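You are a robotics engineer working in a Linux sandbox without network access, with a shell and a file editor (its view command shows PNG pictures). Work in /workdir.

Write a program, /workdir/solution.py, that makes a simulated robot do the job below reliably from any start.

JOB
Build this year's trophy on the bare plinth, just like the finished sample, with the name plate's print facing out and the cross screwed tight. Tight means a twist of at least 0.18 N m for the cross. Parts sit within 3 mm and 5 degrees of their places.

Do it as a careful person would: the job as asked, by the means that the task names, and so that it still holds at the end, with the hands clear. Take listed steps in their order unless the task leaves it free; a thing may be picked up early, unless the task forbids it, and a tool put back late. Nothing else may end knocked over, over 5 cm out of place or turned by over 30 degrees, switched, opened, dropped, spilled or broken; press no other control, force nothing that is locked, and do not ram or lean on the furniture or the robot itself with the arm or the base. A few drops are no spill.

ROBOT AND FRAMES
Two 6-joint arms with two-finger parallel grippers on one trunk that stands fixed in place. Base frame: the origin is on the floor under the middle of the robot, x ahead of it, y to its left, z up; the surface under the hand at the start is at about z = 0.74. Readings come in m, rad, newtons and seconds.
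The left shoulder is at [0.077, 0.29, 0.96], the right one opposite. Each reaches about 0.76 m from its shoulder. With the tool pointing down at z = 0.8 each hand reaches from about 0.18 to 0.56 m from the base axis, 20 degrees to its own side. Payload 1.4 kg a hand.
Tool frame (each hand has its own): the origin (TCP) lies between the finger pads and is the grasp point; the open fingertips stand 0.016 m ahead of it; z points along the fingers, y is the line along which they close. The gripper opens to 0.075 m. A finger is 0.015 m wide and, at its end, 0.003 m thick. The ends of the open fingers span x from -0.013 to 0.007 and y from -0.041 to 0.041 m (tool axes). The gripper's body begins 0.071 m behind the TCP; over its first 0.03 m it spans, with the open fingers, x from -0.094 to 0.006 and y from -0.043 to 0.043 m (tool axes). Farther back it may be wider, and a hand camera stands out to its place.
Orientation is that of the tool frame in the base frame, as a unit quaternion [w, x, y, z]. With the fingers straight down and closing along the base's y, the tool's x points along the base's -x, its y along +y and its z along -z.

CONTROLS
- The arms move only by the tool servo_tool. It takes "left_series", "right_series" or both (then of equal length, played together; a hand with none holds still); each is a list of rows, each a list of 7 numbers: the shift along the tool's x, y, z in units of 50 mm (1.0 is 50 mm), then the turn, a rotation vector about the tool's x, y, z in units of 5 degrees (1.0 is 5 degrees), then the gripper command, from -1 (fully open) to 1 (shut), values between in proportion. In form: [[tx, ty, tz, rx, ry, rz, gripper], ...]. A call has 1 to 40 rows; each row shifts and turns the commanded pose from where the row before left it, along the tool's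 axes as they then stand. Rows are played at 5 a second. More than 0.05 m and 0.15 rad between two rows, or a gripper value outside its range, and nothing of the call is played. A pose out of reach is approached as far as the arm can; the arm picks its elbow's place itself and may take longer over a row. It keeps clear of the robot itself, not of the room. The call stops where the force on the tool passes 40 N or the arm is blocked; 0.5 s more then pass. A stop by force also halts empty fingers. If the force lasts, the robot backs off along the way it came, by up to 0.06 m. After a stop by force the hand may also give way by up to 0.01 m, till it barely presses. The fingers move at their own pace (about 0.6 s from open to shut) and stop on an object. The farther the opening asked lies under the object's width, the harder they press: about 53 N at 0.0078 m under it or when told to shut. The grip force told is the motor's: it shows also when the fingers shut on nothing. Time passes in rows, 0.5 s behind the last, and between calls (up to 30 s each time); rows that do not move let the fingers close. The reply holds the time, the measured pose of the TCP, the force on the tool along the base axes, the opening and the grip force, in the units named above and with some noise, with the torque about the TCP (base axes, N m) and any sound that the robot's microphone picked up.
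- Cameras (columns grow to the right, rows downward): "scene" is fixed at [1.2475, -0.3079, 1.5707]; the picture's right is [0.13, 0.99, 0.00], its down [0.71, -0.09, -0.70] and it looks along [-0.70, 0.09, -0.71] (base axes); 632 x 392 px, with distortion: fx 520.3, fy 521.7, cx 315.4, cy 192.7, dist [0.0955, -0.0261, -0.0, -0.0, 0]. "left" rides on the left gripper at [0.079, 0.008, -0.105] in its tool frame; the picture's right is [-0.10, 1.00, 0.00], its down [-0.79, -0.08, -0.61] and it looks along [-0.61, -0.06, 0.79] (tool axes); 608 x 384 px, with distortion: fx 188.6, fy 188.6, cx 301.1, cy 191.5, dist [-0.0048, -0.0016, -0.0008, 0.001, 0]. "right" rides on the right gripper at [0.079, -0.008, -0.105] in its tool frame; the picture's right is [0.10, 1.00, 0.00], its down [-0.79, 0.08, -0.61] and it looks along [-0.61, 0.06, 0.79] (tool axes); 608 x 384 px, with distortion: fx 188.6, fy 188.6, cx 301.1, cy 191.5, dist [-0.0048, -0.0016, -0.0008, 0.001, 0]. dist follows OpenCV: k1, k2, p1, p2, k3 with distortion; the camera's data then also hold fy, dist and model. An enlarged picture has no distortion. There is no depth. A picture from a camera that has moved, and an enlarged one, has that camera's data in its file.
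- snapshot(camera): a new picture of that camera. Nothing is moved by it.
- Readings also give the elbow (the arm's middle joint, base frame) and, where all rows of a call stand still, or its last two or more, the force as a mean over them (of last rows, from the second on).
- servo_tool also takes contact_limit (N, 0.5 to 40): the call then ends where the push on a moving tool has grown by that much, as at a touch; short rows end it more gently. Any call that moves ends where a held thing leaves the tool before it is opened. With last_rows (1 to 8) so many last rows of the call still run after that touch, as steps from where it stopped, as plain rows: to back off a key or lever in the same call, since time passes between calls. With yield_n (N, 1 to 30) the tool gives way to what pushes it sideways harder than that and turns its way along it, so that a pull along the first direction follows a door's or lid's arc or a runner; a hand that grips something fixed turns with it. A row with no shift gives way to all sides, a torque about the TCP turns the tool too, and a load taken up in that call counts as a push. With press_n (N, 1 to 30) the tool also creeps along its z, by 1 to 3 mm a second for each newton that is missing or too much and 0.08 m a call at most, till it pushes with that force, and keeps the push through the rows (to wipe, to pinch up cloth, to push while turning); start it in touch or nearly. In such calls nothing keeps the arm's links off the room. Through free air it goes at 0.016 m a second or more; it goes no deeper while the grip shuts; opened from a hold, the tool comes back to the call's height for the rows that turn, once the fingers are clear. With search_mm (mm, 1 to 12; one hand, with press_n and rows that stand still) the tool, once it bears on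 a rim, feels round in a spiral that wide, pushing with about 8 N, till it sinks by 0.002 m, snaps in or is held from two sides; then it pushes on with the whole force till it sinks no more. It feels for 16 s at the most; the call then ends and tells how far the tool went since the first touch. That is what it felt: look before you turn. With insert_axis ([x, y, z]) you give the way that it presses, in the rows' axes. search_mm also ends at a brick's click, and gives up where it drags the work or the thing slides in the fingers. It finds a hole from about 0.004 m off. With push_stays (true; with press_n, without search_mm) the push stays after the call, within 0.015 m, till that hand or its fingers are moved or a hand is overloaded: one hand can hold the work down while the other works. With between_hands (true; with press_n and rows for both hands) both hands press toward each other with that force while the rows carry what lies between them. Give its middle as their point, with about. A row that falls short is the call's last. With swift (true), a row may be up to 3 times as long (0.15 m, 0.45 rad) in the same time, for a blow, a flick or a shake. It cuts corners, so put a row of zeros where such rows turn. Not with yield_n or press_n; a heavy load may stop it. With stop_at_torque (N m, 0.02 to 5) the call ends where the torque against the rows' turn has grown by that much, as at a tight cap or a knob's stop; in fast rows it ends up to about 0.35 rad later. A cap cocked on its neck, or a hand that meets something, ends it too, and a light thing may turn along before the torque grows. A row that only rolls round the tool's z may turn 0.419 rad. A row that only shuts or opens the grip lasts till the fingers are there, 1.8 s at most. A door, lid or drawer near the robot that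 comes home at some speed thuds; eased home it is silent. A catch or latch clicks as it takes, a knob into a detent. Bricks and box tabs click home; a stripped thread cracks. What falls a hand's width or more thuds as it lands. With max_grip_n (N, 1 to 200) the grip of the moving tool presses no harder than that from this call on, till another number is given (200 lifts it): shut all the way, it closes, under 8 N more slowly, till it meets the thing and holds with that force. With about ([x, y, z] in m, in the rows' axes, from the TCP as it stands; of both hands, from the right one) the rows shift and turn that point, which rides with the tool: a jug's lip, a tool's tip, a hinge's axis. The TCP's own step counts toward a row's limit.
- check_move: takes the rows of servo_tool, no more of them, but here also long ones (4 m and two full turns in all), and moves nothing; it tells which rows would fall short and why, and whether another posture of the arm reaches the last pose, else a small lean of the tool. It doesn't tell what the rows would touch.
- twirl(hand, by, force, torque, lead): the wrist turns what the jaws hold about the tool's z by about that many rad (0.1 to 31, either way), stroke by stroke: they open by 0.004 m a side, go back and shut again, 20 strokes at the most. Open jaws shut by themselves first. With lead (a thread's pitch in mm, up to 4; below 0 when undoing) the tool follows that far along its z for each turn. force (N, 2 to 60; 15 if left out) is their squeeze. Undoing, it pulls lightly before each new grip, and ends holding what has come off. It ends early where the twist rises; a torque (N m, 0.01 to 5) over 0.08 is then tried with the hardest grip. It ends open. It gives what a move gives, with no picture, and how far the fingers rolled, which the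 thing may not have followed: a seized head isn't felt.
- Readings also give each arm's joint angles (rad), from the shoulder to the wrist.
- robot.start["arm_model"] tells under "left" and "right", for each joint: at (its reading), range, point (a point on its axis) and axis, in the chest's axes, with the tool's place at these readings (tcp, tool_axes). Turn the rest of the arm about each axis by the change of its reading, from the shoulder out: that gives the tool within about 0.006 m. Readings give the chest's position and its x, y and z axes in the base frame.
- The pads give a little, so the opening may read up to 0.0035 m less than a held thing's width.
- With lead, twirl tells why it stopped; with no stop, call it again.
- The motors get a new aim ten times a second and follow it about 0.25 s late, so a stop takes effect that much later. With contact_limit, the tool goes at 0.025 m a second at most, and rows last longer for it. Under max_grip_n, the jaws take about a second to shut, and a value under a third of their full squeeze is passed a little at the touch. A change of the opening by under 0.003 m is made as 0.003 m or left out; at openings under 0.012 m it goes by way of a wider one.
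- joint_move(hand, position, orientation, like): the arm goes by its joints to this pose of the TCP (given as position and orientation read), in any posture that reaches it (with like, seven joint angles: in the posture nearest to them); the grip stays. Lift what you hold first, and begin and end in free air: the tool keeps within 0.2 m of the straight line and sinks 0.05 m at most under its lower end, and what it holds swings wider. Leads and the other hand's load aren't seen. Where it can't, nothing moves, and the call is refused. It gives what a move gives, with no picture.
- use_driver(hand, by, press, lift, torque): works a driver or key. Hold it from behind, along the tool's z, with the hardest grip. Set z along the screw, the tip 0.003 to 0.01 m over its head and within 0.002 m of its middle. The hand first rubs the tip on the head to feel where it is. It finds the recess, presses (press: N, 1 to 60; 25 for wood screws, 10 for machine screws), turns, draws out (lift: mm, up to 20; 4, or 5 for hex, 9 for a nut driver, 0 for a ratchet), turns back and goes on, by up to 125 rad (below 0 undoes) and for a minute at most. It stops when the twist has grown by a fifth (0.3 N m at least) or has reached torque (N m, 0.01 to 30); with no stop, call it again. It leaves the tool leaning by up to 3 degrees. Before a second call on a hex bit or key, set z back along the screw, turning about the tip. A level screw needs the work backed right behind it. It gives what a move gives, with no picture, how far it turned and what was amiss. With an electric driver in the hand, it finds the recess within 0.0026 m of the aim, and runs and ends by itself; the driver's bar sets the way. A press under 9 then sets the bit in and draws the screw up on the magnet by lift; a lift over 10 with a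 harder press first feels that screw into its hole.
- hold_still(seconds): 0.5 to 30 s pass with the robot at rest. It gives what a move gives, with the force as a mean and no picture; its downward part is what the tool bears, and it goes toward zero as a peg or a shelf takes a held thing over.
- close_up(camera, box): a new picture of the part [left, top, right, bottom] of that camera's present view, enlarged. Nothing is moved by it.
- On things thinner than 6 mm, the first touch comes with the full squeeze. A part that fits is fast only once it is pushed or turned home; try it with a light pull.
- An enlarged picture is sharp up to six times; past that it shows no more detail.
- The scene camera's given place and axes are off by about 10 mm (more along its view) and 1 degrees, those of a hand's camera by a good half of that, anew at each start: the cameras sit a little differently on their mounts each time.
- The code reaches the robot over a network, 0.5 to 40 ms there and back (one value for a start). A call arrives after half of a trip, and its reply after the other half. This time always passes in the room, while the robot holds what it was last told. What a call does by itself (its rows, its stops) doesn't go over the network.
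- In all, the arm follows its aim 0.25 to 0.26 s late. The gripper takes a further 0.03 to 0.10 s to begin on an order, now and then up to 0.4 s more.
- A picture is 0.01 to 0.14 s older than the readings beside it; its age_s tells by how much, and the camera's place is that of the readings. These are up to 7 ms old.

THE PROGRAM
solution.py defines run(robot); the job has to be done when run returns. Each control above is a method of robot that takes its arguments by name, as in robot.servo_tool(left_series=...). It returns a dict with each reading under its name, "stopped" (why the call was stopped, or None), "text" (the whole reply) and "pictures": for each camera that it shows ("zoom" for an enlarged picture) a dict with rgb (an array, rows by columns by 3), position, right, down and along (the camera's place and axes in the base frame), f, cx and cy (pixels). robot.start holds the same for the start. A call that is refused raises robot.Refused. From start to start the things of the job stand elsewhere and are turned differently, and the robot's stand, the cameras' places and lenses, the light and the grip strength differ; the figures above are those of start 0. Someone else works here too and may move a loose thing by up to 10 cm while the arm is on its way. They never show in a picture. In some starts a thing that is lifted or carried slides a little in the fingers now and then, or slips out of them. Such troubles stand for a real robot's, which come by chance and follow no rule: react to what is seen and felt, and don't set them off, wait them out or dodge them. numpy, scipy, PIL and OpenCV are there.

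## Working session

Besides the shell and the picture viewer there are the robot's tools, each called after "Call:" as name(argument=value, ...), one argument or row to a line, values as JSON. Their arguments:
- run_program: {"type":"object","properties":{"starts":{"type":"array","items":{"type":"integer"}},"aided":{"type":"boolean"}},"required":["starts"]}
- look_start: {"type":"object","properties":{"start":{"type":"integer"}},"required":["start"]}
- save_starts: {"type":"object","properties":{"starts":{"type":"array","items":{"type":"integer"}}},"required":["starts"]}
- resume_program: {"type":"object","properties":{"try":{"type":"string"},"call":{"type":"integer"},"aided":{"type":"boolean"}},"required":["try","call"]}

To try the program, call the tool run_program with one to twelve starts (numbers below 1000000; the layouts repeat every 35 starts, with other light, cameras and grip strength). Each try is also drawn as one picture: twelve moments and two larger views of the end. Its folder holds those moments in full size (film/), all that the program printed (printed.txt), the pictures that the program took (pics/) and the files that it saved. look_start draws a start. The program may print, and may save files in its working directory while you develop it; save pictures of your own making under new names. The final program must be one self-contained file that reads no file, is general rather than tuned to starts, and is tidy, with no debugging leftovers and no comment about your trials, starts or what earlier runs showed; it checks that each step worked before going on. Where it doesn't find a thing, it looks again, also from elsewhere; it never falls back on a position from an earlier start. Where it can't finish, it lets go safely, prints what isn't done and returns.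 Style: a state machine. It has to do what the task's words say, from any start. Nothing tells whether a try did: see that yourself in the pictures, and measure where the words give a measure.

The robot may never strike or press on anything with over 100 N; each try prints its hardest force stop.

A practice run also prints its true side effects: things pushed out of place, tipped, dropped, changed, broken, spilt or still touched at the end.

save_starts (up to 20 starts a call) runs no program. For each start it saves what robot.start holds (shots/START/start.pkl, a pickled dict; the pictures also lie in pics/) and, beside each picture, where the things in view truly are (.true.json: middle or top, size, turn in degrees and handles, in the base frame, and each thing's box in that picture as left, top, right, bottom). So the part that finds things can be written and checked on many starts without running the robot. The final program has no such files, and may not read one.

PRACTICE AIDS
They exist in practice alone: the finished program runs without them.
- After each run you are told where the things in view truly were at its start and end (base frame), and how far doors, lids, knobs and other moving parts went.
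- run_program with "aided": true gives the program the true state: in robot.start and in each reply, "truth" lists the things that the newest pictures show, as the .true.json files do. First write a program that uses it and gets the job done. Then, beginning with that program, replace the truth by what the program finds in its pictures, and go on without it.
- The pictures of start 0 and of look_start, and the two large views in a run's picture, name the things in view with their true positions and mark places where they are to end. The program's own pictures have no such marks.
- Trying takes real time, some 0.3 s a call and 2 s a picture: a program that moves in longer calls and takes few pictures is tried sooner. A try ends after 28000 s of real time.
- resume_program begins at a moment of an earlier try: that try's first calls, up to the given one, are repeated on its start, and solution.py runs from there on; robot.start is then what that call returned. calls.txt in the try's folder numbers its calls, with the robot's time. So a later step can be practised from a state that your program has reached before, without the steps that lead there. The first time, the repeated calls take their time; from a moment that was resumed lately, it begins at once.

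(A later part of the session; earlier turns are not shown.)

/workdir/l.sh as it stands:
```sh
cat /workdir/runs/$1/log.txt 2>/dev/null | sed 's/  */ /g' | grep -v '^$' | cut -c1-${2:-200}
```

Call:
run_program(
  starts=[1003,2048,3511,4726,5190,6347,7787,8215,9464,10574,11838,13014],
)

```text
start 1003: the program ran to its end; ended at 1416 s after 937 calls; force stops 0; side effects: none; picture: runs/070_start1003/film.png
truly, at the start (base frame, m): round foot middle [0.428, -0.47, 0.747], turned 25.0 degrees; large ring middle [0.475, 0.165, 0.745], turned 170.0 degrees; cone middle [0.339, 0.054, 0.753], turned -127.0 degrees; medium ring middle [0.325, -0.056, 0.745], turned -69.0 degrees; stem middle [0.287, -0.127, 0.757], turned 42.0 degrees; small ring middle [0.419, 0.161, 0.745], turned -85.0 degrees; collar middle [0.609, 0.036, 0.747], turned 166.0 degrees; neck middle [0.397, -0.202, 0.747], turned -146.0 degrees; crown middle [0.536, 0.268, 0.756], turned -76.0 degrees; name plate middle [0.537, -0.252, 0.76], turned -88.0 degrees; cross middle [0.503, 0.092, 0.748], turned 78.0 degrees; bare plinth middle [0.47, -0.06, 0.84], turned -90.0 degrees; plate holder middle [0.537, -0.252, 0.746], turned -88.0 degrees
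truly, at the end (base frame, m): round foot middle [0.48, -0.059, 0.777], turned 78.0 degrees; large ring middle [0.481, -0.058, 0.789], turned 143.0 degrees; cone middle [0.481, -0.059, 0.807], turned -129.0 degrees; medium ring middle [0.481, -0.058, 0.824], turned -62.0 degrees; stem middle [0.481, -0.058, 0.846], turned -4.0 degrees; small ring middle [0.481, -0.059, 0.868], turned -113.0 degrees; collar middle [0.481, -0.059, 0.88], turned 157.0 degrees; neck middle [0.481, -0.058, 0.894], turned -143.0 degrees; crown middle [0.481, -0.059, 0.917], turned -126.0 degrees; name plate middle [0.421, -0.055, 0.778], turned -93.0 degrees; cross middle [0.481, -0.058, 0.952], turned -105.0 degrees; plate holder middle [0.536, -0.253, 0.746], turned -88.0 degrees; bare plinth middle [0.473, -0.058, 0.84], turned -93.0 degrees
The trophy is built and its cross is tight.

start 2048: the program ran to its end; ended at 1516 s after 1029 calls; force stops 0; side effects: none; picture: runs/070_start2048/film.png
truly, at the start (base frame, m): round foot middle [0.589, -0.28, 0.747], turned -117.0 degrees; large ring middle [0.395, -0.032, 0.745], turned 92.0 degrees; cone middle [0.444, 0.12, 0.753], turned 65.0 degrees; medium ring middle [0.475, -0.22, 0.745], turned -11.0 degrees; stem middle [0.684, -0.254, 0.757], turned 80.0 degrees; small ring middle [0.371, 0.027, 0.745], turned 153.0 degrees; collar middle [0.514, 0.164, 0.747], turned 65.0 degrees; neck middle [0.328, -0.026, 0.747], turned 88.0 degrees; crown middle [0.589, 0.022, 0.756], turned -54.0 degrees; name plate middle [0.544, -0.466, 0.76], turned -58.0 degrees; cross middle [0.367, -0.466, 0.748], turned -13.0 degrees; bare plinth middle [0.52, -0.11, 0.84], turned -90.0 degrees
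truly, at the end (base frame, m): round foot middle [0.528, -0.109, 0.777], turned -102.0 degrees; large ring middle [0.528, -0.11, 0.789], turned 102.0 degrees; cone middle [0.528, -0.11, 0.807], turned 46.0 degrees; medium ring middle [0.529, -0.11, 0.824], turned -33.0 degrees; stem middle [0.529, -0.11, 0.846], turned 93.0 degrees; small ring middle [0.529, -0.11, 0.868], turned 125.0 degrees; collar middle [0.529, -0.11, 0.88], turned 33.0 degrees; neck middle [0.528, -0.11, 0.894], turned 40.0 degrees; crown middle [0.529, -0.11, 0.917], turned -77.0 degrees; name plate middle [0.468, -0.109, 0.778], turned -90.0 degrees; cross middle [0.528, -0.11, 0.952], turned -37.0 degrees; bare plinth middle [0.52, -0.11, 0.84], turned -90.0 degrees; plate holder middle [0.544, -0.466, 0.746], turned -58.0 degrees
The trophy is built and its cross is tight.

start 3511: the program ran to its end; ended at 1382 s after 888 calls; force stops 0; side effects: none; picture: runs/070_start3511/film.png
truly, at the start (base frame, m): round foot middle [0.327, -0.362, 0.747], turned -27.0 degrees; large ring middle [0.269, -0.05, 0.745], turned -39.0 degrees; cone middle [0.32, 0.311, 0.753], turned 82.0 degrees; medium ring middle [0.39, -0.219, 0.745], turned -175.0 degrees; stem middle [0.43, -0.268, 0.757], turned -101.0 degrees; small ring middle [0.478, 0.237, 0.745], turned 58.0 degrees; collar middle [0.493, -0.126, 0.747], turned -8.0 degrees; neck middle [0.361, -0.147, 0.747], turned -91.0 degrees; crown middle [0.341, 0.119, 0.756], turned -96.0 degrees; name plate middle [0.625, -0.181, 0.76], turned -125.0 degrees; cross middle [0.313, -0.267, 0.748], turned -160.0 degrees; bare plinth middle [0.42, -0.01, 0.84], turned -90.0 degrees; finished trophy middle [0.576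, 0.102, 0.857], turned -89.0 degrees; plate holder middle [0.625, -0.181, 0.746], turned -125.0 degrees
truly, at the end (base frame, m): round foot middle [0.428, -0.01, 0.777], turned 51.0 degrees; large ring middle [0.428, -0.01, 0.789], turned -3.0 degrees; cone middle [0.428, -0.01, 0.807], turned 84.0 degrees; medium ring middle [0.428, -0.01, 0.824], turned -175.0 degrees; stem middle [0.428, -0.01, 0.846], turned -73.0 degrees; small ring middle [0.429, -0.01, 0.868], turned 22.0 degrees; collar middle [0.429, -0.01, 0.88], turned 2.0 degrees; neck middle [0.429, -0.01, 0.894], turned -87.0 degrees; crown middle [0.428, -0.011, 0.917], turned -113.0 degrees; name plate middle [0.368, -0.009, 0.778], turned -90.0 degrees; cross middle [0.428, -0.01, 0.952], turned -24.0 degrees
The trophy is built and its cross is tight.

start 4726: the program ran to its end; ended at 1366 s after 905 calls; force stops 0; side effects: none; picture: runs/070_start4726/film.png
truly, at the start (base frame, m): round foot middle [0.336, -0.229, 0.747], turned 10.0 degrees; large ring middle [0.239, -0.11, 0.745], turned -56.0 degrees; cone middle [0.274, 0.227, 0.753], turned 137.0 degrees; medium ring middle [0.553, -0.033, 0.745], turned 83.0 degrees; stem middle [0.251, 0.115, 0.757], turned 72.0 degrees; small ring middle [0.399, 0.208, 0.745], turned -176.0 degrees; collar middle [0.532, 0.142, 0.747], turned 3.0 degrees; neck middle [0.449, -0.253, 0.747], turned -14.0 degrees; crown middle [0.468, 0.121, 0.756], turned 98.0 degrees; name plate middle [0.534, -0.293, 0.76], turned -98.0 degrees; cross middle [0.262, -0.228, 0.748], turned 128.0 degrees; bare plinth middle [0.37, -0.01, 0.84], turned -90.0 degrees; plate holder middle [0.534, -0.293, 0.746], turned -98.0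 degrees; sample sign middle [0.603, 0.28, 0.76], turned -90.0 degrees; finished trophy middle [0.676, 0.052, 0.857], turned -122.0 degrees
truly, at the end (base frame, m): round foot middle [0.378, -0.01, 0.777], turned 98.0 degrees; large ring middle [0.378, -0.01, 0.789], turned -138.0 degrees; cone middle [0.378, -0.01, 0.807], turned 110.0 degrees; medium ring middle [0.378, -0.01, 0.824], turned 93.0 degrees; stem middle [0.378, -0.011, 0.846], turned 112.0 degrees; small ring middle [0.378, -0.01, 0.868], turned 150.0 degrees; collar middle [0.378, -0.011, 0.88], turned -45.0 degrees; neck middle [0.379, -0.01, 0.894], turned 13.0 degrees; crown middle [0.378, -0.011, 0.917], turned 68.0 degrees; name plate middle [0.318, -0.009, 0.778], turned -90.0 degrees; cross middle [0.378, -0.01, 0.952], turned -18.0 degrees; plate holder middle [0.533, -0.293, 0.746], turned -98.0 degrees; bare plinth middle [0.37, -0.01, 0.84], turned -90.0 degrees
The trophy is built and its cross is tight.

start 5190: the program ran to its end; ended at 1313 s after 942 calls; force stops 0; side effects: none; picture: runs/070_start5190/film.png
truly, at the start (base frame, m): round foot middle [0.487, -0.119, 0.747], turned 8.0 degrees; large ring middle [0.585, -0.019, 0.745], turned 72.0 degrees; cone middle [0.357, 0.175, 0.753], turned 94.0 degrees; medium ring middle [0.563, -0.335, 0.745], turned 57.0 degrees; stem middle [0.593, -0.113, 0.757], turned -168.0 degrees; small ring middle [0.416, 0.328, 0.745], turned -59.0 degrees; collar middle [0.638, 0.271, 0.747], turned 93.0 degrees; neck middle [0.323, -0.089, 0.747], turned 36.0 degrees; crown middle [0.335, -0.011, 0.756], turned 158.0 degrees; name plate middle [0.462, -0.271, 0.76], turned -81.0 degrees; cross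 middle [0.61, 0.177, 0.748], turned -150.0 degrees; bare plinth middle [0.47, 0.09, 0.84], turned -90.0 degrees; plate holder middle [0.462, -0.271, 0.746], turned -81.0 degrees
truly, at the end (base frame, m): round foot middle [0.478, 0.09, 0.777], turned 23.0 degrees; large ring middle [0.478, 0.09, 0.789], turned 71.0 degrees; cone middle [0.478, 0.09, 0.807], turned 90.0 degrees; medium ring middle [0.478, 0.09, 0.825], turned 104.0 degrees; stem middle [0.478, 0.09, 0.847], turned -142.0 degrees; small ring middle [0.478, 0.09, 0.869], turned -89.0 degrees; collar middle [0.478, 0.09, 0.88], turned 70.0 degrees; neck middle [0.478, 0.09, 0.894], turned 26.0 degrees; crown middle [0.478, 0.09, 0.917], turned 154.0 degrees; name plate middle [0.418, 0.091, 0.778], turned -90.0 degrees; cross middle [0.675, 0.097, 0.748], turned -82.0 degrees; plate holder middle [0.463, -0.271, 0.746], turned -81.0 degrees; bare plinth middle [0.47, 0.09, 0.84], turned -90.0 degrees
Trouble in SET_DOWN: the left arm was stopped (stopped in row 8 (left hand): the held thing left the tool; the commanded pose is now the measured one)
Trouble in PICK: no hand can get at the cross
Not done: the cross is not in its place; the cross is not screwed tight

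start 6347: the program ran to its end; ended at 1392 s after 931 calls; force stops 0; side effects: none; picture: runs/070_start6347/film.png
truly, at the start (base frame, m): round foot middle [0.328, -0.244, 0.747], turned 104.0 degrees; large ring middle [0.431, -0.047, 0.745], turned 84.0 degrees; cone middle [0.303, 0.209, 0.753], turned -66.0 degrees; medium ring middle [0.366, -0.141, 0.745], turned -37.0 degrees; stem middle [0.56, -0.151, 0.757], turned -152.0 degrees; small ring middle [0.298, 0.135, 0.745], turned -9.0 degrees; collar middle [0.391, 0.263, 0.747], turned 57.0 degrees; neck middle [0.262, -0.153, 0.747], turned -3.0 degrees; crown middle [0.52, 0.343, 0.756], turned -102.0 degrees; name plate middle [0.434, -0.234, 0.76], turned -80.0 degrees; cross middle [0.58, -0.065, 0.748], turned -155.0 degrees; bare plinth middle [0.47, 0.09, 0.84], turned -90.0 degrees; plate holder middle [0.434, -0.234, 0.746], turned -80.0 degrees; finished trophy middle [0.672, 0.215, 0.857], turned -66.0 degrees; sample sign middle [0.703, 0.38, 0.76], turned -90.0 degrees
truly, at the end (base frame, m): round foot middle [0.478, 0.091, 0.777], turned 90.0 degrees; large ring middle [0.478, 0.09, 0.789], turned 91.0 degrees; cone middle [0.478, 0.09, 0.807], turned -30.0 degrees; medium ring middle [0.479, 0.09, 0.824], turned -34.0 degrees; stem middle [0.479, 0.09, 0.846], turned -133.0 degrees; small ring middle [0.479, 0.09, 0.868], turned 23.0 degrees; collar middle [0.478, 0.089, 0.88], turned 30.0 degrees; neck middle [0.479, 0.09, 0.894], turned -51.0 degrees; crown middle [0.479, 0.09, 0.917], turned -143.0 degrees; name plate middle [0.418, 0.091, 0.778], turned -90.0 degrees; cross middle [0.478, 0.09, 0.952], turned -15.0 degrees; plate holder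 middle [0.434, -0.233, 0.746], turned -80.0 degrees; bare plinth middle [0.47, 0.09, 0.84], turned -90.0 degrees
The trophy is built and its cross is tight.

start 7787: the program ran to its end; ended at 1575 s after 1070 calls; force stops 0; side effects: none; picture: runs/070_start7787/film.png
truly, at the start (base frame, m): round foot middle [0.493, -0.231, 0.747], turned -114.0 degrees; large ring middle [0.347, 0.299, 0.745], turned -11.0 degrees; cone middle [0.562, 0.157, 0.753], turned 50.0 degrees; medium ring middle [0.384, -0.144, 0.745], turned -103.0 degrees; stem middle [0.212, -0.336, 0.757], turned -47.0 degrees; small ring middle [0.215, 0.004, 0.745], turned 41.0 degrees; collar middle [0.314, 0.127, 0.747], turned 117.0 degrees; neck middle [0.501, -0.002, 0.747], turned 57.0 degrees; crown middle [0.195, 0.127, 0.756], turned -143.0 degrees; name plate middle [0.35, -0.293, 0.76], turned -90.0 degrees; cross middle [0.294, -0.207, 0.748], turned -43.0 degrees; plate holder middle [0.35, -0.293, 0.746], turned -90.0 degrees; bare plinth middle [0.37, -0.01, 0.84], turned -90.0 degrees
truly, at the end (base frame, m): round foot middle [0.378, -0.01, 0.777], turned -81.0 degrees; large ring middle [0.378, -0.01, 0.789], turned -11.0 degrees; cone middle [0.378, -0.011, 0.807], turned 19.0 degrees; medium ring middle [0.378, -0.011, 0.824], turned -89.0 degrees; stem middle [0.379, -0.01, 0.846], turned -8.0 degrees; small ring middle [0.379, -0.011, 0.868], turned -34.0 degrees; collar middle [0.378, -0.011, 0.88], turned 131.0 degrees; neck middle [0.378, -0.011, 0.894], turned 39.0 degrees; crown middle [0.378, -0.01, 0.917], turned 163.0 degrees; name plate middle [0.318, -0.009, 0.778], turned -90.0 degrees; cross middle [0.378, -0.01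, 0.952], turned -17.0 degrees; plate holder middle [0.351, -0.293, 0.746], turned -90.0 degrees; bare plinth middle [0.37, -0.01, 0.84], turned -90.0 degrees; sample sign middle [0.603, 0.28, 0.76], turned -90.0 degrees
Trouble in PICK: the left hand is held back by something
The trophy is built and its cross is tight.

start 8215: the program ran to its end; ended at 1404 s after 933 calls; force stops 0; side effects: none; picture: runs/070_start8215/film.png
truly, at the start (base frame, m): round foot middle [0.333, -0.205, 0.747], turned 24.0 degrees; large ring middle [0.297, 0.162, 0.745], turned -70.0 degrees; cone middle [0.358, 0.234, 0.753], turned -123.0 degrees; medium ring middle [0.325, -0.083, 0.745], turned 89.0 degrees; stem middle [0.591, -0.31, 0.757], turned -166.0 degrees; small ring middle [0.51, 0.142, 0.745], turned -146.0 degrees; collar middle [0.251, 0.348, 0.747], turned 103.0 degrees; neck middle [0.684, -0.138, 0.747], turned -100.0 degrees; crown middle [0.389, 0.351, 0.756], turned 125.0 degrees; name plate middle [0.455, -0.316, 0.76], turned -95.0 degrees; cross middle [0.619, 0.127, 0.748], turned -108.0 degrees; bare plinth middle [0.42, 0.04, 0.84], turned -90.0 degrees; plate holder middle [0.455, -0.316, 0.746], turned -95.0 degrees; sample sign middle [0.652, 0.33, 0.76], turned -90.0 degrees; finished trophy middle [0.736, 0.167, 0.857], turned -93.0 degrees
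truly, at the end (base frame, m): round foot middle [0.428, 0.04, 0.777], turned 32.0 degrees; large ring middle [0.428, 0.04, 0.789], turned -91.0 degrees; cone middle [0.428, 0.04, 0.807], turned -117.0 degrees; medium ring middle [0.428, 0.04, 0.824], turned 75.0 degrees; stem middle [0.428, 0.04, 0.846], turned -128.0 degrees; small ring middle [0.429, 0.04, 0.868], turned -137.0 degrees; collar middle [0.428, 0.039, 0.88], turned -29.0 degrees; neck middle [0.428, 0.04, 0.894], turned -81.0 degrees; crown middle [0.428, 0.039, 0.917], turned 71.0 degrees; name plate middle [0.368, 0.041, 0.778], turned -90.0 degrees; cross middle [0.428, 0.04, 0.952], turned -19.0 degrees; plate holder middle [0.456, -0.316, 0.746], turned -95.0 degrees; bare plinth middle [0.42, 0.04, 0.84], turned -90.0 degrees
The trophy is built and its cross is tight.

start 9464: the program ran to its end; ended at 1409 s after 909 calls; force stops 0; side effects: none; picture: runs/070_start9464/film.png
truly, at the start (base frame, m): round foot middle [0.539, -0.298, 0.747], turned -144.0 degrees; large ring middle [0.533, -0.069, 0.745], turned -11.0 degrees; cone middle [0.343, 0.098, 0.753], turned -165.0 degrees; medium ring middle [0.302, -0.408, 0.745], turned 32.0 degrees; stem middle [0.215, -0.251, 0.757], turned -154.0 degrees; small ring middle [0.278, 0.061, 0.745], turned -13.0 degrees; collar middle [0.267, 0.133, 0.747], turned 165.0 degrees; neck middle [0.439, -0.191, 0.747], turned -67.0 degrees; crown middle [0.224, -0.047, 0.756], turned 29.0 degrees; name plate middle [0.348, -0.26, 0.76], turned -118.0 degrees; cross middle [0.441, -0.427, 0.748], turned 2.0 degrees; bare plinth middle [0.37, -0.06, 0.84], turned -90.0 degrees; plate holder middle [0.348, -0.26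, 0.746], turned -118.0 degrees; sample sign middle [0.603, 0.23, 0.76], turned -90.0 degrees; finished trophy middle [0.671, 0.028, 0.857], turned -74.0 degrees
truly, at the end (base frame, m): round foot middle [0.378, -0.06, 0.777], turned -107.0 degrees; large ring middle [0.378, -0.06, 0.789], turned -15.0 degrees; cone middle [0.378, -0.06, 0.807], turned -159.0 degrees; medium ring middle [0.378, -0.06, 0.824], turned 147.0 degrees; stem middle [0.378, -0.06, 0.846], turned -73.0 degrees; small ring middle [0.379, -0.06, 0.868], turned 16.0 degrees; collar middle [0.378, -0.061, 0.88], turned -165.0 degrees; neck middle [0.379, -0.06, 0.894], turned -53.0 degrees; crown middle [0.378, -0.061, 0.917], turned 97.0 degrees; name plate middle [0.318, -0.059, 0.778], turned -90.0 degrees; cross middle [0.378, -0.06, 0.952], turned -29.0 degrees; plate holder middle [0.349, -0.26, 0.746], turned -118.0 degrees; bare plinth middle [0.37, -0.06, 0.84], turned -90.0 degrees
The trophy is built and its cross is tight.

start 10574: the program ran to its end; ended at 1412 s after 940 calls; force stops 0; side effects: none; picture: runs/070_start10574/film.png
truly, at the start (base frame, m): round foot middle [0.396, -0.16, 0.747], turned -97.0 degrees; large ring middle [0.274, 0.271, 0.745], turned 164.0 degrees; cone middle [0.3, 0.424, 0.753], turned 37.0 degrees; medium ring middle [0.301, -0.154, 0.745], turned 4.0 degrees; stem middle [0.526, 0.097, 0.757], turned -148.0 degrees; small ring middle [0.397, 0.203, 0.745], turned 39.0 degrees; collar middle [0.541, 0.364, 0.747], turned -100.0 degrees; neck middle [0.52, -0.005, 0.747], turned 110.0 degrees; crown middle [0.242, 0.127, 0.756], turned -50.0 degrees; name plate middle [0.536, -0.242, 0.76], turned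 -68.0 degrees; cross middle [0.609, 0.044, 0.748], turned 62.0 degrees; bare plinth middle [0.42, 0.09, 0.84], turned -90.0 degrees; plate holder middle [0.536, -0.242, 0.746], turned -68.0 degrees; finished trophy middle [0.581, 0.211, 0.857], turned -105.0 degrees; sample sign middle [0.653, 0.38, 0.76], turned -90.0 degrees
truly, at the end (base frame, m): round foot middle [0.428, 0.09, 0.777], turned -72.0 degrees; large ring middle [0.428, 0.089, 0.789], turned -144.0 degrees; cone middle [0.428, 0.09, 0.807], turned -66.0 degrees; medium ring middle [0.428, 0.09, 0.824], turned -18.0 degrees; stem middle [0.428, 0.089, 0.846], turned -128.0 degrees; small ring middle [0.429, 0.09, 0.868], turned 21.0 degrees; collar middle [0.428, 0.09, 0.88], turned -143.0 degrees; neck middle [0.429, 0.09, 0.894], turned 103.0 degrees; crown middle [0.428, 0.09, 0.917], turned 32.0 degrees; name plate middle [0.368, 0.091, 0.778], turned -90.0 degrees; cross middle [0.428, 0.09, 0.952], turned -89.0 degrees; bare plinth middle [0.42, 0.09, 0.84], turned -90.0 degrees; plate holder middle [0.536, -0.242, 0.746], turned -68.0 degrees; finished trophy middle [0.581, 0.211, 0.857], turned -105.0 degrees
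The trophy is built and its cross is tight.

start 11838: the program ran to its end; ended at 1404 s after 937 calls; force stops 0; side effects: none; picture: runs/070_start11838/film.png
truly, at the start (base frame, m): round foot middle [0.277, 0.048, 0.747], turned -111.0 degrees; large ring middle [0.559, 0.088, 0.745], turned 10.0 degrees; cone middle [0.365, 0.2, 0.753], turned -3.0 degrees; medium ring middle [0.338, -0.258, 0.745], turned -6.0 degrees; stem middle [0.4, -0.208, 0.757], turned 57.0 degrees; small ring middle [0.353, 0.314, 0.745], turned -58.0 degrees; collar middle [0.358, -0.078, 0.747], turned 101.0 degrees; neck middle [0.353, 0.146, 0.747], turned -50.0 degrees; crown middle [0.405, 0.388, 0.756], turned 153.0 degrees; name plate middle [0.615, -0.217, 0.76], turned -69.0 degrees; cross middle [0.423, 0.177, 0.748], turned 3.0 degrees; bare plinth middle [0.42, 0.04, 0.84], turned -90.0 degrees; sample sign middle [0.653, 0.33, 0.76], turned -90.0 degrees
truly, at the end (base frame, m): round foot middle [0.428, 0.04, 0.777], turned -138.0 degrees; large ring middle [0.428, 0.039, 0.789], turned -1.0 degrees; cone middle [0.428, 0.04, 0.807], turned -21.0 degrees; medium ring middle [0.428, 0.04, 0.824], turned -5.0 degrees; stem middle [0.429, 0.04, 0.846], turned 79.0 degrees; small ring middle [0.428, 0.04, 0.868], turned -132.0 degrees; collar middle [0.429, 0.04, 0.88], turned 100.0 degrees; neck middle [0.428, 0.04, 0.894], turned -49.0 degrees; crown middle [0.428, 0.04, 0.917], turned 94.0 degrees; name plate middle [0.368, 0.041, 0.778], turned -90.0 degrees; cross middle [0.428, 0.04, 0.952], turned -95.0 degrees; bare plinth middle [0.42, 0.04, 0.84], turned -90.0 degrees
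The trophy is built and its cross is tight.

start 13014: the program ran to its end; ended at 1516 s after 1003 calls; force stops 0; side effects: none; picture: runs/070_start13014/film.png
truly, at the start (base frame, m): round foot middle [0.407, -0.209, 0.747], turned 3.0 degrees; large ring middle [0.419, 0.069, 0.745], turned -141.0 degrees; cone middle [0.637, 0.189, 0.753], turned 31.0 degrees; medium ring middle [0.358, -0.097, 0.745], turned -48.0 degrees; stem middle [0.544, -0.267, 0.757], turned 7.0 degrees; small ring middle [0.322, 0.092, 0.745], turned -179.0 degrees; collar middle [0.479, 0.185, 0.747], turned 60.0 degrees; neck middle [0.553, -0.448, 0.747], turned -174.0 degrees; crown middle [0.643, -0.04, 0.756], turned -4.0 degrees; name plate middle [0.7, -0.354, 0.76], turned -70.0 degrees; cross middle [0.509, -0.166, 0.748], turned 118.0 degrees; bare plinth middle [0.52, -0.06, 0.84], turned -90.0 degrees
truly, at the end (base frame, m): round foot middle [0.528, -0.06, 0.777], turned 13.0 degrees; large ring middle [0.528, -0.06, 0.789], turned -136.0 degrees; cone middle [0.529, -0.06, 0.807], turned 3.0 degrees; medium ring middle [0.528, -0.06, 0.824], turned -58.0 degrees; stem middle [0.529, -0.06, 0.846], turned 22.0 degrees; small ring middle [0.529, -0.06, 0.868], turned -169.0 degrees; collar middle [0.529, -0.06, 0.88], turned 31.0 degrees; neck middle [0.529, -0.06, 0.894], turned -140.0 degrees; crown middle [0.529, -0.06, 0.917], turned -40.0 degrees; name plate middle [0.468, -0.059, 0.778], turned -90.0 degrees; cross middle [0.528, -0.06, 0.952], turned -32.0 degrees
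Trouble in PICK: the left arm was stopped (stopped in row 8 (left hand): the held thing left the tool; the commanded pose is now the measured one)
The trophy is built and its cross is tight.
```

View /workdir/runs/070_start5190/film.png

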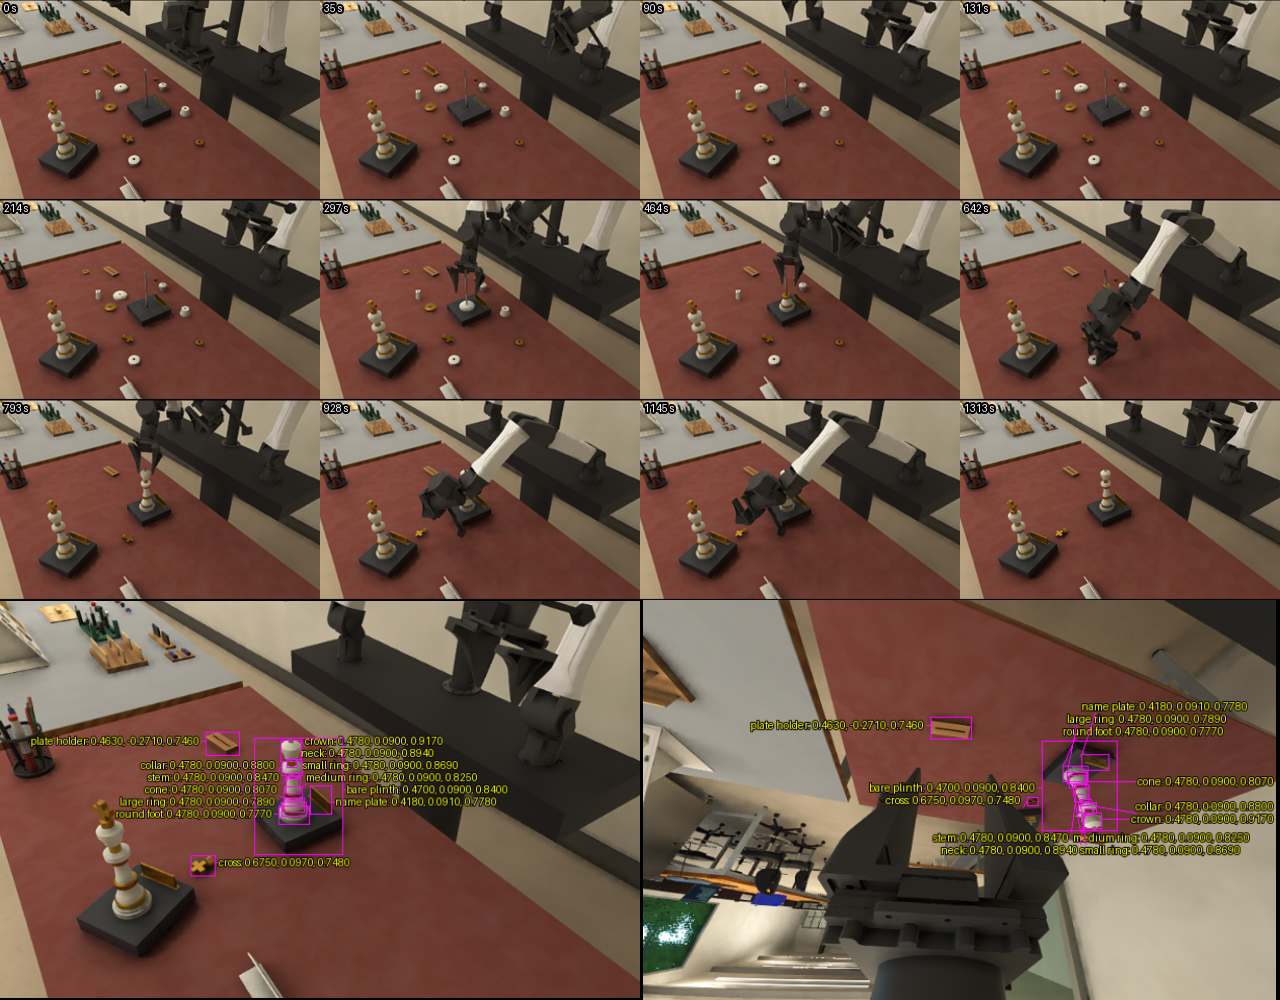

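```bash
cd /workdir && ls runs/070_start5190 && ls runs/070_start5190/pics | tail -150 | grep png | tr '\n' ' '; awk '{printf "%s:%s ",$1,substr($4,1,2)} END{print ""}' runs/070_start5190/calls.txt | tr ' ' '\n' | awk -F: '$1>=660' | tr '\n' ' '; echo; sh l.sh 069_start395 170 | sed -n '/== PICK cross/,/== START_CROSS/p'
```

```text
calls.txt
film
film.png
pics
printed.txt
solution.py
739_zoom.png 740_zoom.png 741_zoom.png 745_zoom.png 753_zoom.png 754_zoom.png 755_zoom.png 760_zoom.png 761_zoom.png 762_zoom.png 766_zoom.png 779_zoom.png 780_zoom.png 781_zoom.png 786_zoom.png 787_zoom.png 788_zoom.png 792_zoom.png 802_zoom.png 803_zoom.png 804_zoom.png 810_zoom.png 811_zoom.png 817_zoom.png 825_zoom.png 826_zoom.png 827_zoom.png 832_zoom.png 833_zoom.png 834_zoom.png 839_zoom.png 846_zoom.png 847_zoom.png 848_zoom.png 853_zoom.png 854_zoom.png 858_zoom.png 866_zoom.png 867_zoom.png 868_zoom.png 874_zoom.png 875_zoom.png 879_zoom.png 888_zoom.png 889_zoom.png 890_zoom.png 895_zoom.png 896_zoom.png 900_zoom.png 906_zoom.png 907_zoom.png 908_zoom.png 914_zoom.png 915_zoom.png 921_zoom.png 935_zoom.png 936_zoom.png 937_zoom.png 943_zoom.png 944_zoom.png 950_zoom.png 958_zoom.png 959_zoom.png 960_zoom.png 965_zoom.png 966_zoom.png 972_zoom.png 979_zoom.png 980_zoom.png 981_zoom.png 986_zoom.png 987_zoom.png 988_zoom.png 992_zoom.png 999_zoom.png 660:cl 661:se 662:se 663:se 664:se 665:se 666:jo 667:se 668:jo 669:se 670:jo 671:se 672:jo 673:cl 674:cl 675:cl 676:se 677:se 678:se 679:jo 680:se 681:jo 682:se 683:jo 684:se 685:jo 686:cl 687:cl 688:cl 689:se 690:se 691:jo 692:cl 693:se 694:se 695:se 696:se 697:se 698:se 699:cl 700:cl 701:cl 702:se 703:jo 704:se 705:jo 706:cl 707:cl 708:cl 709:se 710:se 711:jo 712:cl 713:se 714:se 715:se 716:se 717:se 718:se 719:se 720:se 721:se 722:se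 723:se 724:cl 725:cl 726:cl 727:se 728:jo 729:se 730:jo 731:cl 732:cl 733:cl 734:se 735:se 736:jo 737:cl 738:se 739:se 740:se 741:se 742:se 743:se 744:se 745:se 746:se 747:cl 748:cl 749:cl 750:se 751:jo 752:se 753:jo 754:cl 755:cl 756:se 757:jo 758:se 759:se 760:jo 761:cl 762:se 763:se 764:se 765:se 766:se 767:se 768:se 769:cl 770:cl 771:cl 772:se 773:jo 774:se 775:jo 776:cl 777:cl 778:cl 779:se 780:se 781:jo 782:cl 783:se 784:se 785:se 786:se 787:se 788:se 789:cl 790:cl 791:cl 792:se 793:jo 794:se 795:jo 796:cl 797:cl 798:se 799:se 800:jo 801:cl 802:se 803:se 804:se 805:se 806:se 807:se 808:se 809:cl 810:cl 811:cl 812:se 813:jo 814:se 815:jo 816:cl 817:cl 818:se 819:se 820:jo 821:cl 822:se 823:se 824:se 825:se 826:se 827:se 828:se 829:se 830:cl 831:cl 832:cl 833:se 834:jo 835:se 836:jo 837:cl 838:cl 839:se 840:se 841:jo 842:cl 843:se 844:se 845:se 846:se 847:se 848:cl 849:cl 850:cl 851:se 852:jo 853:se 854:jo 855:cl 856:cl 857:se 858:jo 859:se 860:se 861:jo 862:cl 863:se 864:se 865:se 866:se 867:se 868:se 869:se 870:se 871:se 872:se 873:se 874:se 875:se 876:cl 877:cl 878:cl 879:se 880:jo 881:se 882:jo 883:cl 884:cl 885:se 886:jo 887:se 888:se 889:jo 890:cl 891:se 892:se 893:se 894:se 895:se 896:se 897:se 898:cl 899:cl 900:cl 901:se 902:jo 903:se 904:jo 905:cl 906:cl 907:se 908:jo 909:se 910:se 911:jo 912:cl 913:se 914:se 915:se 916:se 917:se 918:cl 919:cl 920:cl 921:se 922:jo 923:se 924:jo 925:cl 926:cl 927:cl 928:se 929:se 930:jo 931:cl 932:se 933:se 934:se 935:se 936:se 937:se 938:cl 939:cl 940:cl 941:se 942:jo 
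603[185] == PICK cross
603[185] pick cross left 30.00 -62.25 25.13 0.05 up [ 0. 0.99 -0.14] at [0.63 0.14 0.75] pad [ 0. 0.28 25.96]
610[187] measure cross 0.96 0.97 [-6.3 3. -1.2 1.3 -2.6 -1.9]
613[188] measure cross 0.88 0.96 [-0.6 0.4 0.2 3.6 1.3 -6.6]
615[188] settle [-0. -0.3 0.7 -0.5 0.1 -0. ]
616[188] closed 29.20 29.76
618[188] == ROUTE cross
619[189] measure cross 0.93 0.96 [ 0.5 -1.6 0.3 -0.3 -20.5 4.7]
619[189] == SET_DOWN cross
619[189] relay [0.29 0.02 0.75] 29.60 -128.80
622[190] measure cross 0.93 0.96 [ -0. -0.2 -0.2 -3.8 2.5 -11.2]
624[190] settle [-0.1 -0.1 -0.3 -0.1 0.2 0. ]
631[192] identify [('cross', 0.91)]
631[192] == CHOOSE cross
631[192] == PICK cross
631[192] pick cross right -6.00 50.24 1.64 0.05 up [ 0. 0.99 -0.14] at [0.29 0.03 0.75] pad [ 0. -0.13 26.02]
638[194] measure cross 1.00 0.95 [ 4.4 0.2 -5.1 1.1 -11.7 2.9]
641[195] measure cross 0.96 0.96 [-0.4 0.2 0.4 -1. 0.9 0.1]
648[195] settle [ 0.1 -0.2 -0.5 -0.1 0.4 -0.1]
649[195] closed 29.20 29.75
651[195] == ROUTE cross
652[196] measure cross 0.86 0.97 [ 0.1 -0.2 -0. 6. -6.8 5.3]
652[196] == START_CROSS cross
```

```bash
cd /workdir && cat mont.py; ls runs/070_start5190/pics | grep png | sort -n | tail -112 | tr '\n' ' '; echo; sed -n '/^def plan_sweep/,/^def /p' solution.py; sed -n '/^def plan_grasps/,/^def /p' solution.py; sed -n '/^def workable/,/^def /p' solution.py; grep -n "^SKIM\|^APPROACH" solution.py
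```

```text
import pickle,sys,numpy as np,cv2
cam=sys.argv[1]; ss=[int(a) for a in sys.argv[3:]]
ims=[]
for s in ss:
    im=pickle.load(open(f'shots/{s}/start.pkl','rb'))['pictures'][cam]['rgb'][:,:,::-1].copy()
    cv2.putText(im,str(s),(5,20),0,0.7,(0,255,255),2); ims.append(im)
H=max(i.shape[0] for i in ims);W=max(i.shape[1] for i in ims)
ims=[cv2.copyMakeBorder(i,0,H-i.shape[0],0,W-i.shape[1],0) for i in ims]
while len(ims)%3: ims.append(ims[0]*0)
cv2.imwrite(sys.argv[2],np.vstack([np.hstack(ims[i:i+3]) for i in range(0,len(ims),3)]))
605_zoom.png 616_zoom.png 619_zoom.png 622_zoom.png 625_zoom.png 626_zoom.png 634_zoom.png 635_zoom.png 638_zoom.png 639_zoom.png 645_zoom.png 646_zoom.png 653_zoom.png 654_zoom.png 657_zoom.png 662_zoom.png 665_zoom.png 668_zoom.png 671_zoom.png 672_zoom.png 675_zoom.png 676_zoom.png 679_zoom.png 680_zoom.png 687_zoom.png 688_zoom.png 693_zoom.png 694_zoom.png 698_zoom.png 699_zoom.png 702_zoom.png 712_zoom.png 726_zoom.png 727_zoom.png 728_zoom.png 739_zoom.png 740_zoom.png 741_zoom.png 745_zoom.png 753_zoom.png 754_zoom.png 755_zoom.png 760_zoom.png 761_zoom.png 762_zoom.png 766_zoom.png 779_zoom.png 780_zoom.png 781_zoom.png 786_zoom.png 787_zoom.png 788_zoom.png 792_zoom.png 802_zoom.png 803_zoom.png 804_zoom.png 810_zoom.png 811_zoom.png 817_zoom.png 825_zoom.png 826_zoom.png 827_zoom.png 832_zoom.png 833_zoom.png 834_zoom.png 839_zoom.png 846_zoom.png 847_zoom.png 848_zoom.png 853_zoom.png 854_zoom.png 858_zoom.png 866_zoom.png 867_zoom.png 868_zoom.png 874_zoom.png 875_zoom.png 879_zoom.png 888_zoom.png 889_zoom.png 890_zoom.png 895_zoom.png 896_zoom.png 900_zoom.png 906_zoom.png 907_zoom.png 908_zoom.png 914_zoom.png 915_zoom.png 921_zoom.png 935_zoom.png 936_zoom.png 937_zoom.png 943_zoom.png 944_zoom.png 950_zoom.png 958_zoom.png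 959_zoom.png 960_zoom.png 965_zoom.png 966_zoom.png 972_zoom.png 979_zoom.png 980_zoom.png 981_zoom.png 986_zoom.png 987_zoom.png 988_zoom.png 992_zoom.png 999_zoom.png 1000_zoom.png 1001_zoom.png 
def plan_sweep(arms, bench, name, frame):
    """An arm, the pose of its shut fingers behind a thing, and the shift with which they push it into the open.

    A plate that stands is pushed over onto its back.
    """
    shape, things, choices = SHAPES[name], bench.things([name]) + bench.room()[1:], []
    points, middle, shares = apply(frame, shape.points), apply(frame, shape.middle), np.linspace(0, 1, 5)[:, None]
    floor = max(middle[2] - 0.002, points[:, 2].min())
    for way in map(level, np.arange(0, 360, 15) * DEG):
        room = distances(things, points + shares[..., None] * SWEEP_LENGTH * way).min(1)
        if room.min() < min(room[0], 0) - 0.003 or np.sum(cdist(bench.grid[bench.bare], [middle + 0.1 * way]) < 0.06) < 3:
            continue
        behind = middle + (np.min((points - middle) @ way) - 0.008) * way
        for arm in arms:
            tools = np.array([pinching(behind + across * np.cross(UP, way), floor, outward_of(arm, frame) + aside, lean)
                              for across in np.array([0, -0.5, 0.5]) * np.abs((points - middle) @ np.cross(UP, way)).max()
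                              for aside in np.arange(-80, 81, 20) * DEG for lean in LEANS[4::5]])
            shifts = [APPROACH * UP, SWEEP_LENGTH * way + APPROACH * UP, *(shares * SWEEP_LENGTH * way)]
            postures = arm.posture(np.stack([shifted(tools, shift) for shift in shifts]))
            keep = arm.linkage.slack(postures).min(0) > 0.03
            if keep.any():
                gaps = np.min([arm.clearance(each, things, 0.0, alone=True) for each in postures[:, keep]], 0)
                gaps = np.minimum(gaps, arm.clearance(postures[2, keep], [solid(shape, frame)], 0.0, alone=True) + 0.004)
                costs = (np.linalg.norm(tools[keep] @ np.r_[PAD_POINT, 1] - np.r_[behind, 1], axis=1) - 6 * np.minimum(gaps, 0.008)
                         - min(room[-1], 0.04) - 0.2 * (shape is PLATE) * way @ frame[:3, 0])
                choices += [(cost, arm, tool, SWEEP_LENGTH * way) for cost, tool, gap in zip(costs, tools[keep], gaps) if gap > 0.001]
    if not choices:
        raise Trouble("no hand can get at the %s" % name)
    return min(choices, key=lambda choice: choice[0])[1:]


def turning_grip(cross, heading, lean, lift=0.0):
def plan_grasps(arms, bench, name, frame):
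    """The ways to take a thing, the best first. Those that lead straight to its place come before all others."""
    grasps, shape = [], SHAPES[name]
    marks, (things, floors) = apply(frame, (shape.middle + shape.corners) / 2), bench.beside(name, frame)
    for arm in arms:
        for opening, choices in grasp_choices(name, frame, outward_of(arm, frame)):
            tools, costs = map(np.array, zip(*choices))
            keep = workable(arm, tools, (0, APPROACH), 0.015)
            if not keep.any():
                continue
            tools, holds, postures = tools[keep], np.linalg.inv(tools[keep]) @ frame, arm.posture(tools[keep])
            above = arm.posture(shifted(tools, APPROACH * UP))
            gaps = np.minimum(*(arm.clearance(each, things, opening, alone=True) for each in (postures, above)))
            gaps = np.minimum(gaps, arm.apart(above, arm.other, [rest_posture(arm.other, bench.table)], opening))
            heights = arm.clearance(postures, floors, opening, alone=True)
            hidden = sum(weight * ~arm.sees(arm.posture(shifted(tools, lift * UP)), marks, things, opening, True).all(1)
                         for lift, weight in ((APPROACH, 4), (0.004, 2)))
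            detours = np.array([0 if direct else 2 + min([rank for rank, _ in layable(name, hold, opening)], default=9)
                                for hold, direct in zip(holds, deliverable(arm, bench, name, holds, opening))])
            reach = np.linalg.norm(frame[:2, 3] - arm.linkage.base[:2])
            cramped = (250 * np.maximum(0.02 - gaps, 0) + 60 * np.maximum(0.08 - arm.linkage.slack(postures), 0)
                       + 500 * np.maximum(0.003 - heights, 0))
            costs = costs[keep] + cramped + hidden + 3 * reach + 10 * detours
            grasps += [Grasp(costs[index], arm, frame, holds[index], opening)
                       for index in np.flatnonzero((gaps > 0.003) & (heights > 0.0005))]
    return sorted(grasps, key=lambda grasp: grasp.cost)


def leavings(name, hold, opening, held):
def workable(arm, tools, lifts, slack=0.07):
    """For each tool pose: does the arm reach it at all these heights above it?"""
    lifted = np.stack([shifted(np.array(tools), lift * UP) for lift in lifts], 1)
    return arm.linkage.slack(arm.posture(lifted)).min(1) > slack


def odd_grasp_choices(name, frame, outward):
1311:APPROACH = 0.045            # the hand comes straight down from this far above a grasp
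1312:SKIM = 1.5 * MM             # the fingertips are aligned no lower than this over what a thing lies on
```

```bash
cd /workdir && cat > dev/t81.py <<'E'
import cv2,numpy as np,sys
ims=[]
for n in sys.argv[2:]:
    im=cv2.resize(cv2.imread('runs/%s/pics/%s_zoom.png'%(sys.argv[1],n)),(365,230),interpolation=cv2.INTER_AREA);cv2.putText(im,n,(5,18),0,.6,(0,255,255),2);ims.append(im)
while len(ims)%4: ims.append(ims[0]*0)
cv2.imwrite('v/a.png',np.vstack([np.hstack(ims[i:i+4]) for i in range(0,len(ims),4)]))
E
python3 dev/t81.py 070_start5190 694 699 702 712 726 739 740 741 745 753 760 762 766 779 786 792 802 817 839 858; cat runs/070_start5190/pics/766_zoom.json; sed -n '/^def grasp_choices/,/^def /p' solution.py; sed -n '/    def survey(self, names/,/    def /p' solution.py | head -60; grep -n "^LEANS\|^SWEEP_LENGTH" solution.py
```

```text
{"position": [0.6267, 0.2458, 0.7851], "right": [0.8806, 0.4642, 0.0945], "down": [-0.1561, 0.0962, 0.983], "along": [0.4473, -0.8805, 0.1572], "f": 622.9, "cx": 380.3, "cy": 446.0, "age_s": 0.027}def grasp_choices(name, frame, outward):
    """Families of tool poses that take a resting thing: the opening that they need, and each pose with its cost."""
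    place = frame[:3, 3]

    def family(point, floor, headings, best_lean, weight, extra=0.0):
        return [(pinching(point, floor, heading, lean), weight * abs(lean - best_lean * DEG) + abs(wrap(heading - outward)) + extra)
                for lean in LEANS for heading in headings]

    if not usual(name, frame):
        return odd_grasp_choices(name, frame, outward)
    if name == "name plate":
        ahead = bearing(frame[:3, 0]) + np.array([0, np.pi])
        return [(WIDEST, family(place, place[2] + 18 * MM, ahead, 39, 4) + family(place, place[2] + 27 * MM, ahead, 39, 4, 2)),
                (0.022, family(place, place[2] + 20 * MM, ahead + np.pi / 2, 24, 2, 1))]
    if name == "cross":
        along = bearing(frame[:3, 2]) + np.array([0, np.pi])
        bar, middle = apply(frame, [26 * MM * UP, CROSS.middle])
        return [(0.048, family(bar, bar[2] - 4.5 * MM, along, -6, 4)),
                (0.058, family(middle, bar[2] - 4.5 * MM, along + np.pi / 2, 30, 2, 1))]
    part, headings = STACK[name], outward + np.arange(-135, 136, 15) * DEG
    return [(min(WIDEST, part.width + 0.016), family(place, place[2] + part.pinch, headings, 44, 6)
             + family(place, place[2] + part.waist - 0.001, headings[7:12], 44, 6, 2))]


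def deliverable(arm, bench, name, holds, opening, caution=1.0):
1313:SWEEP_LENGTH = 0.07         # a thing that is out of the fingers' reach is pushed this far
1314:LEANS = np.arange(-24, 64, 3) * DEG
```

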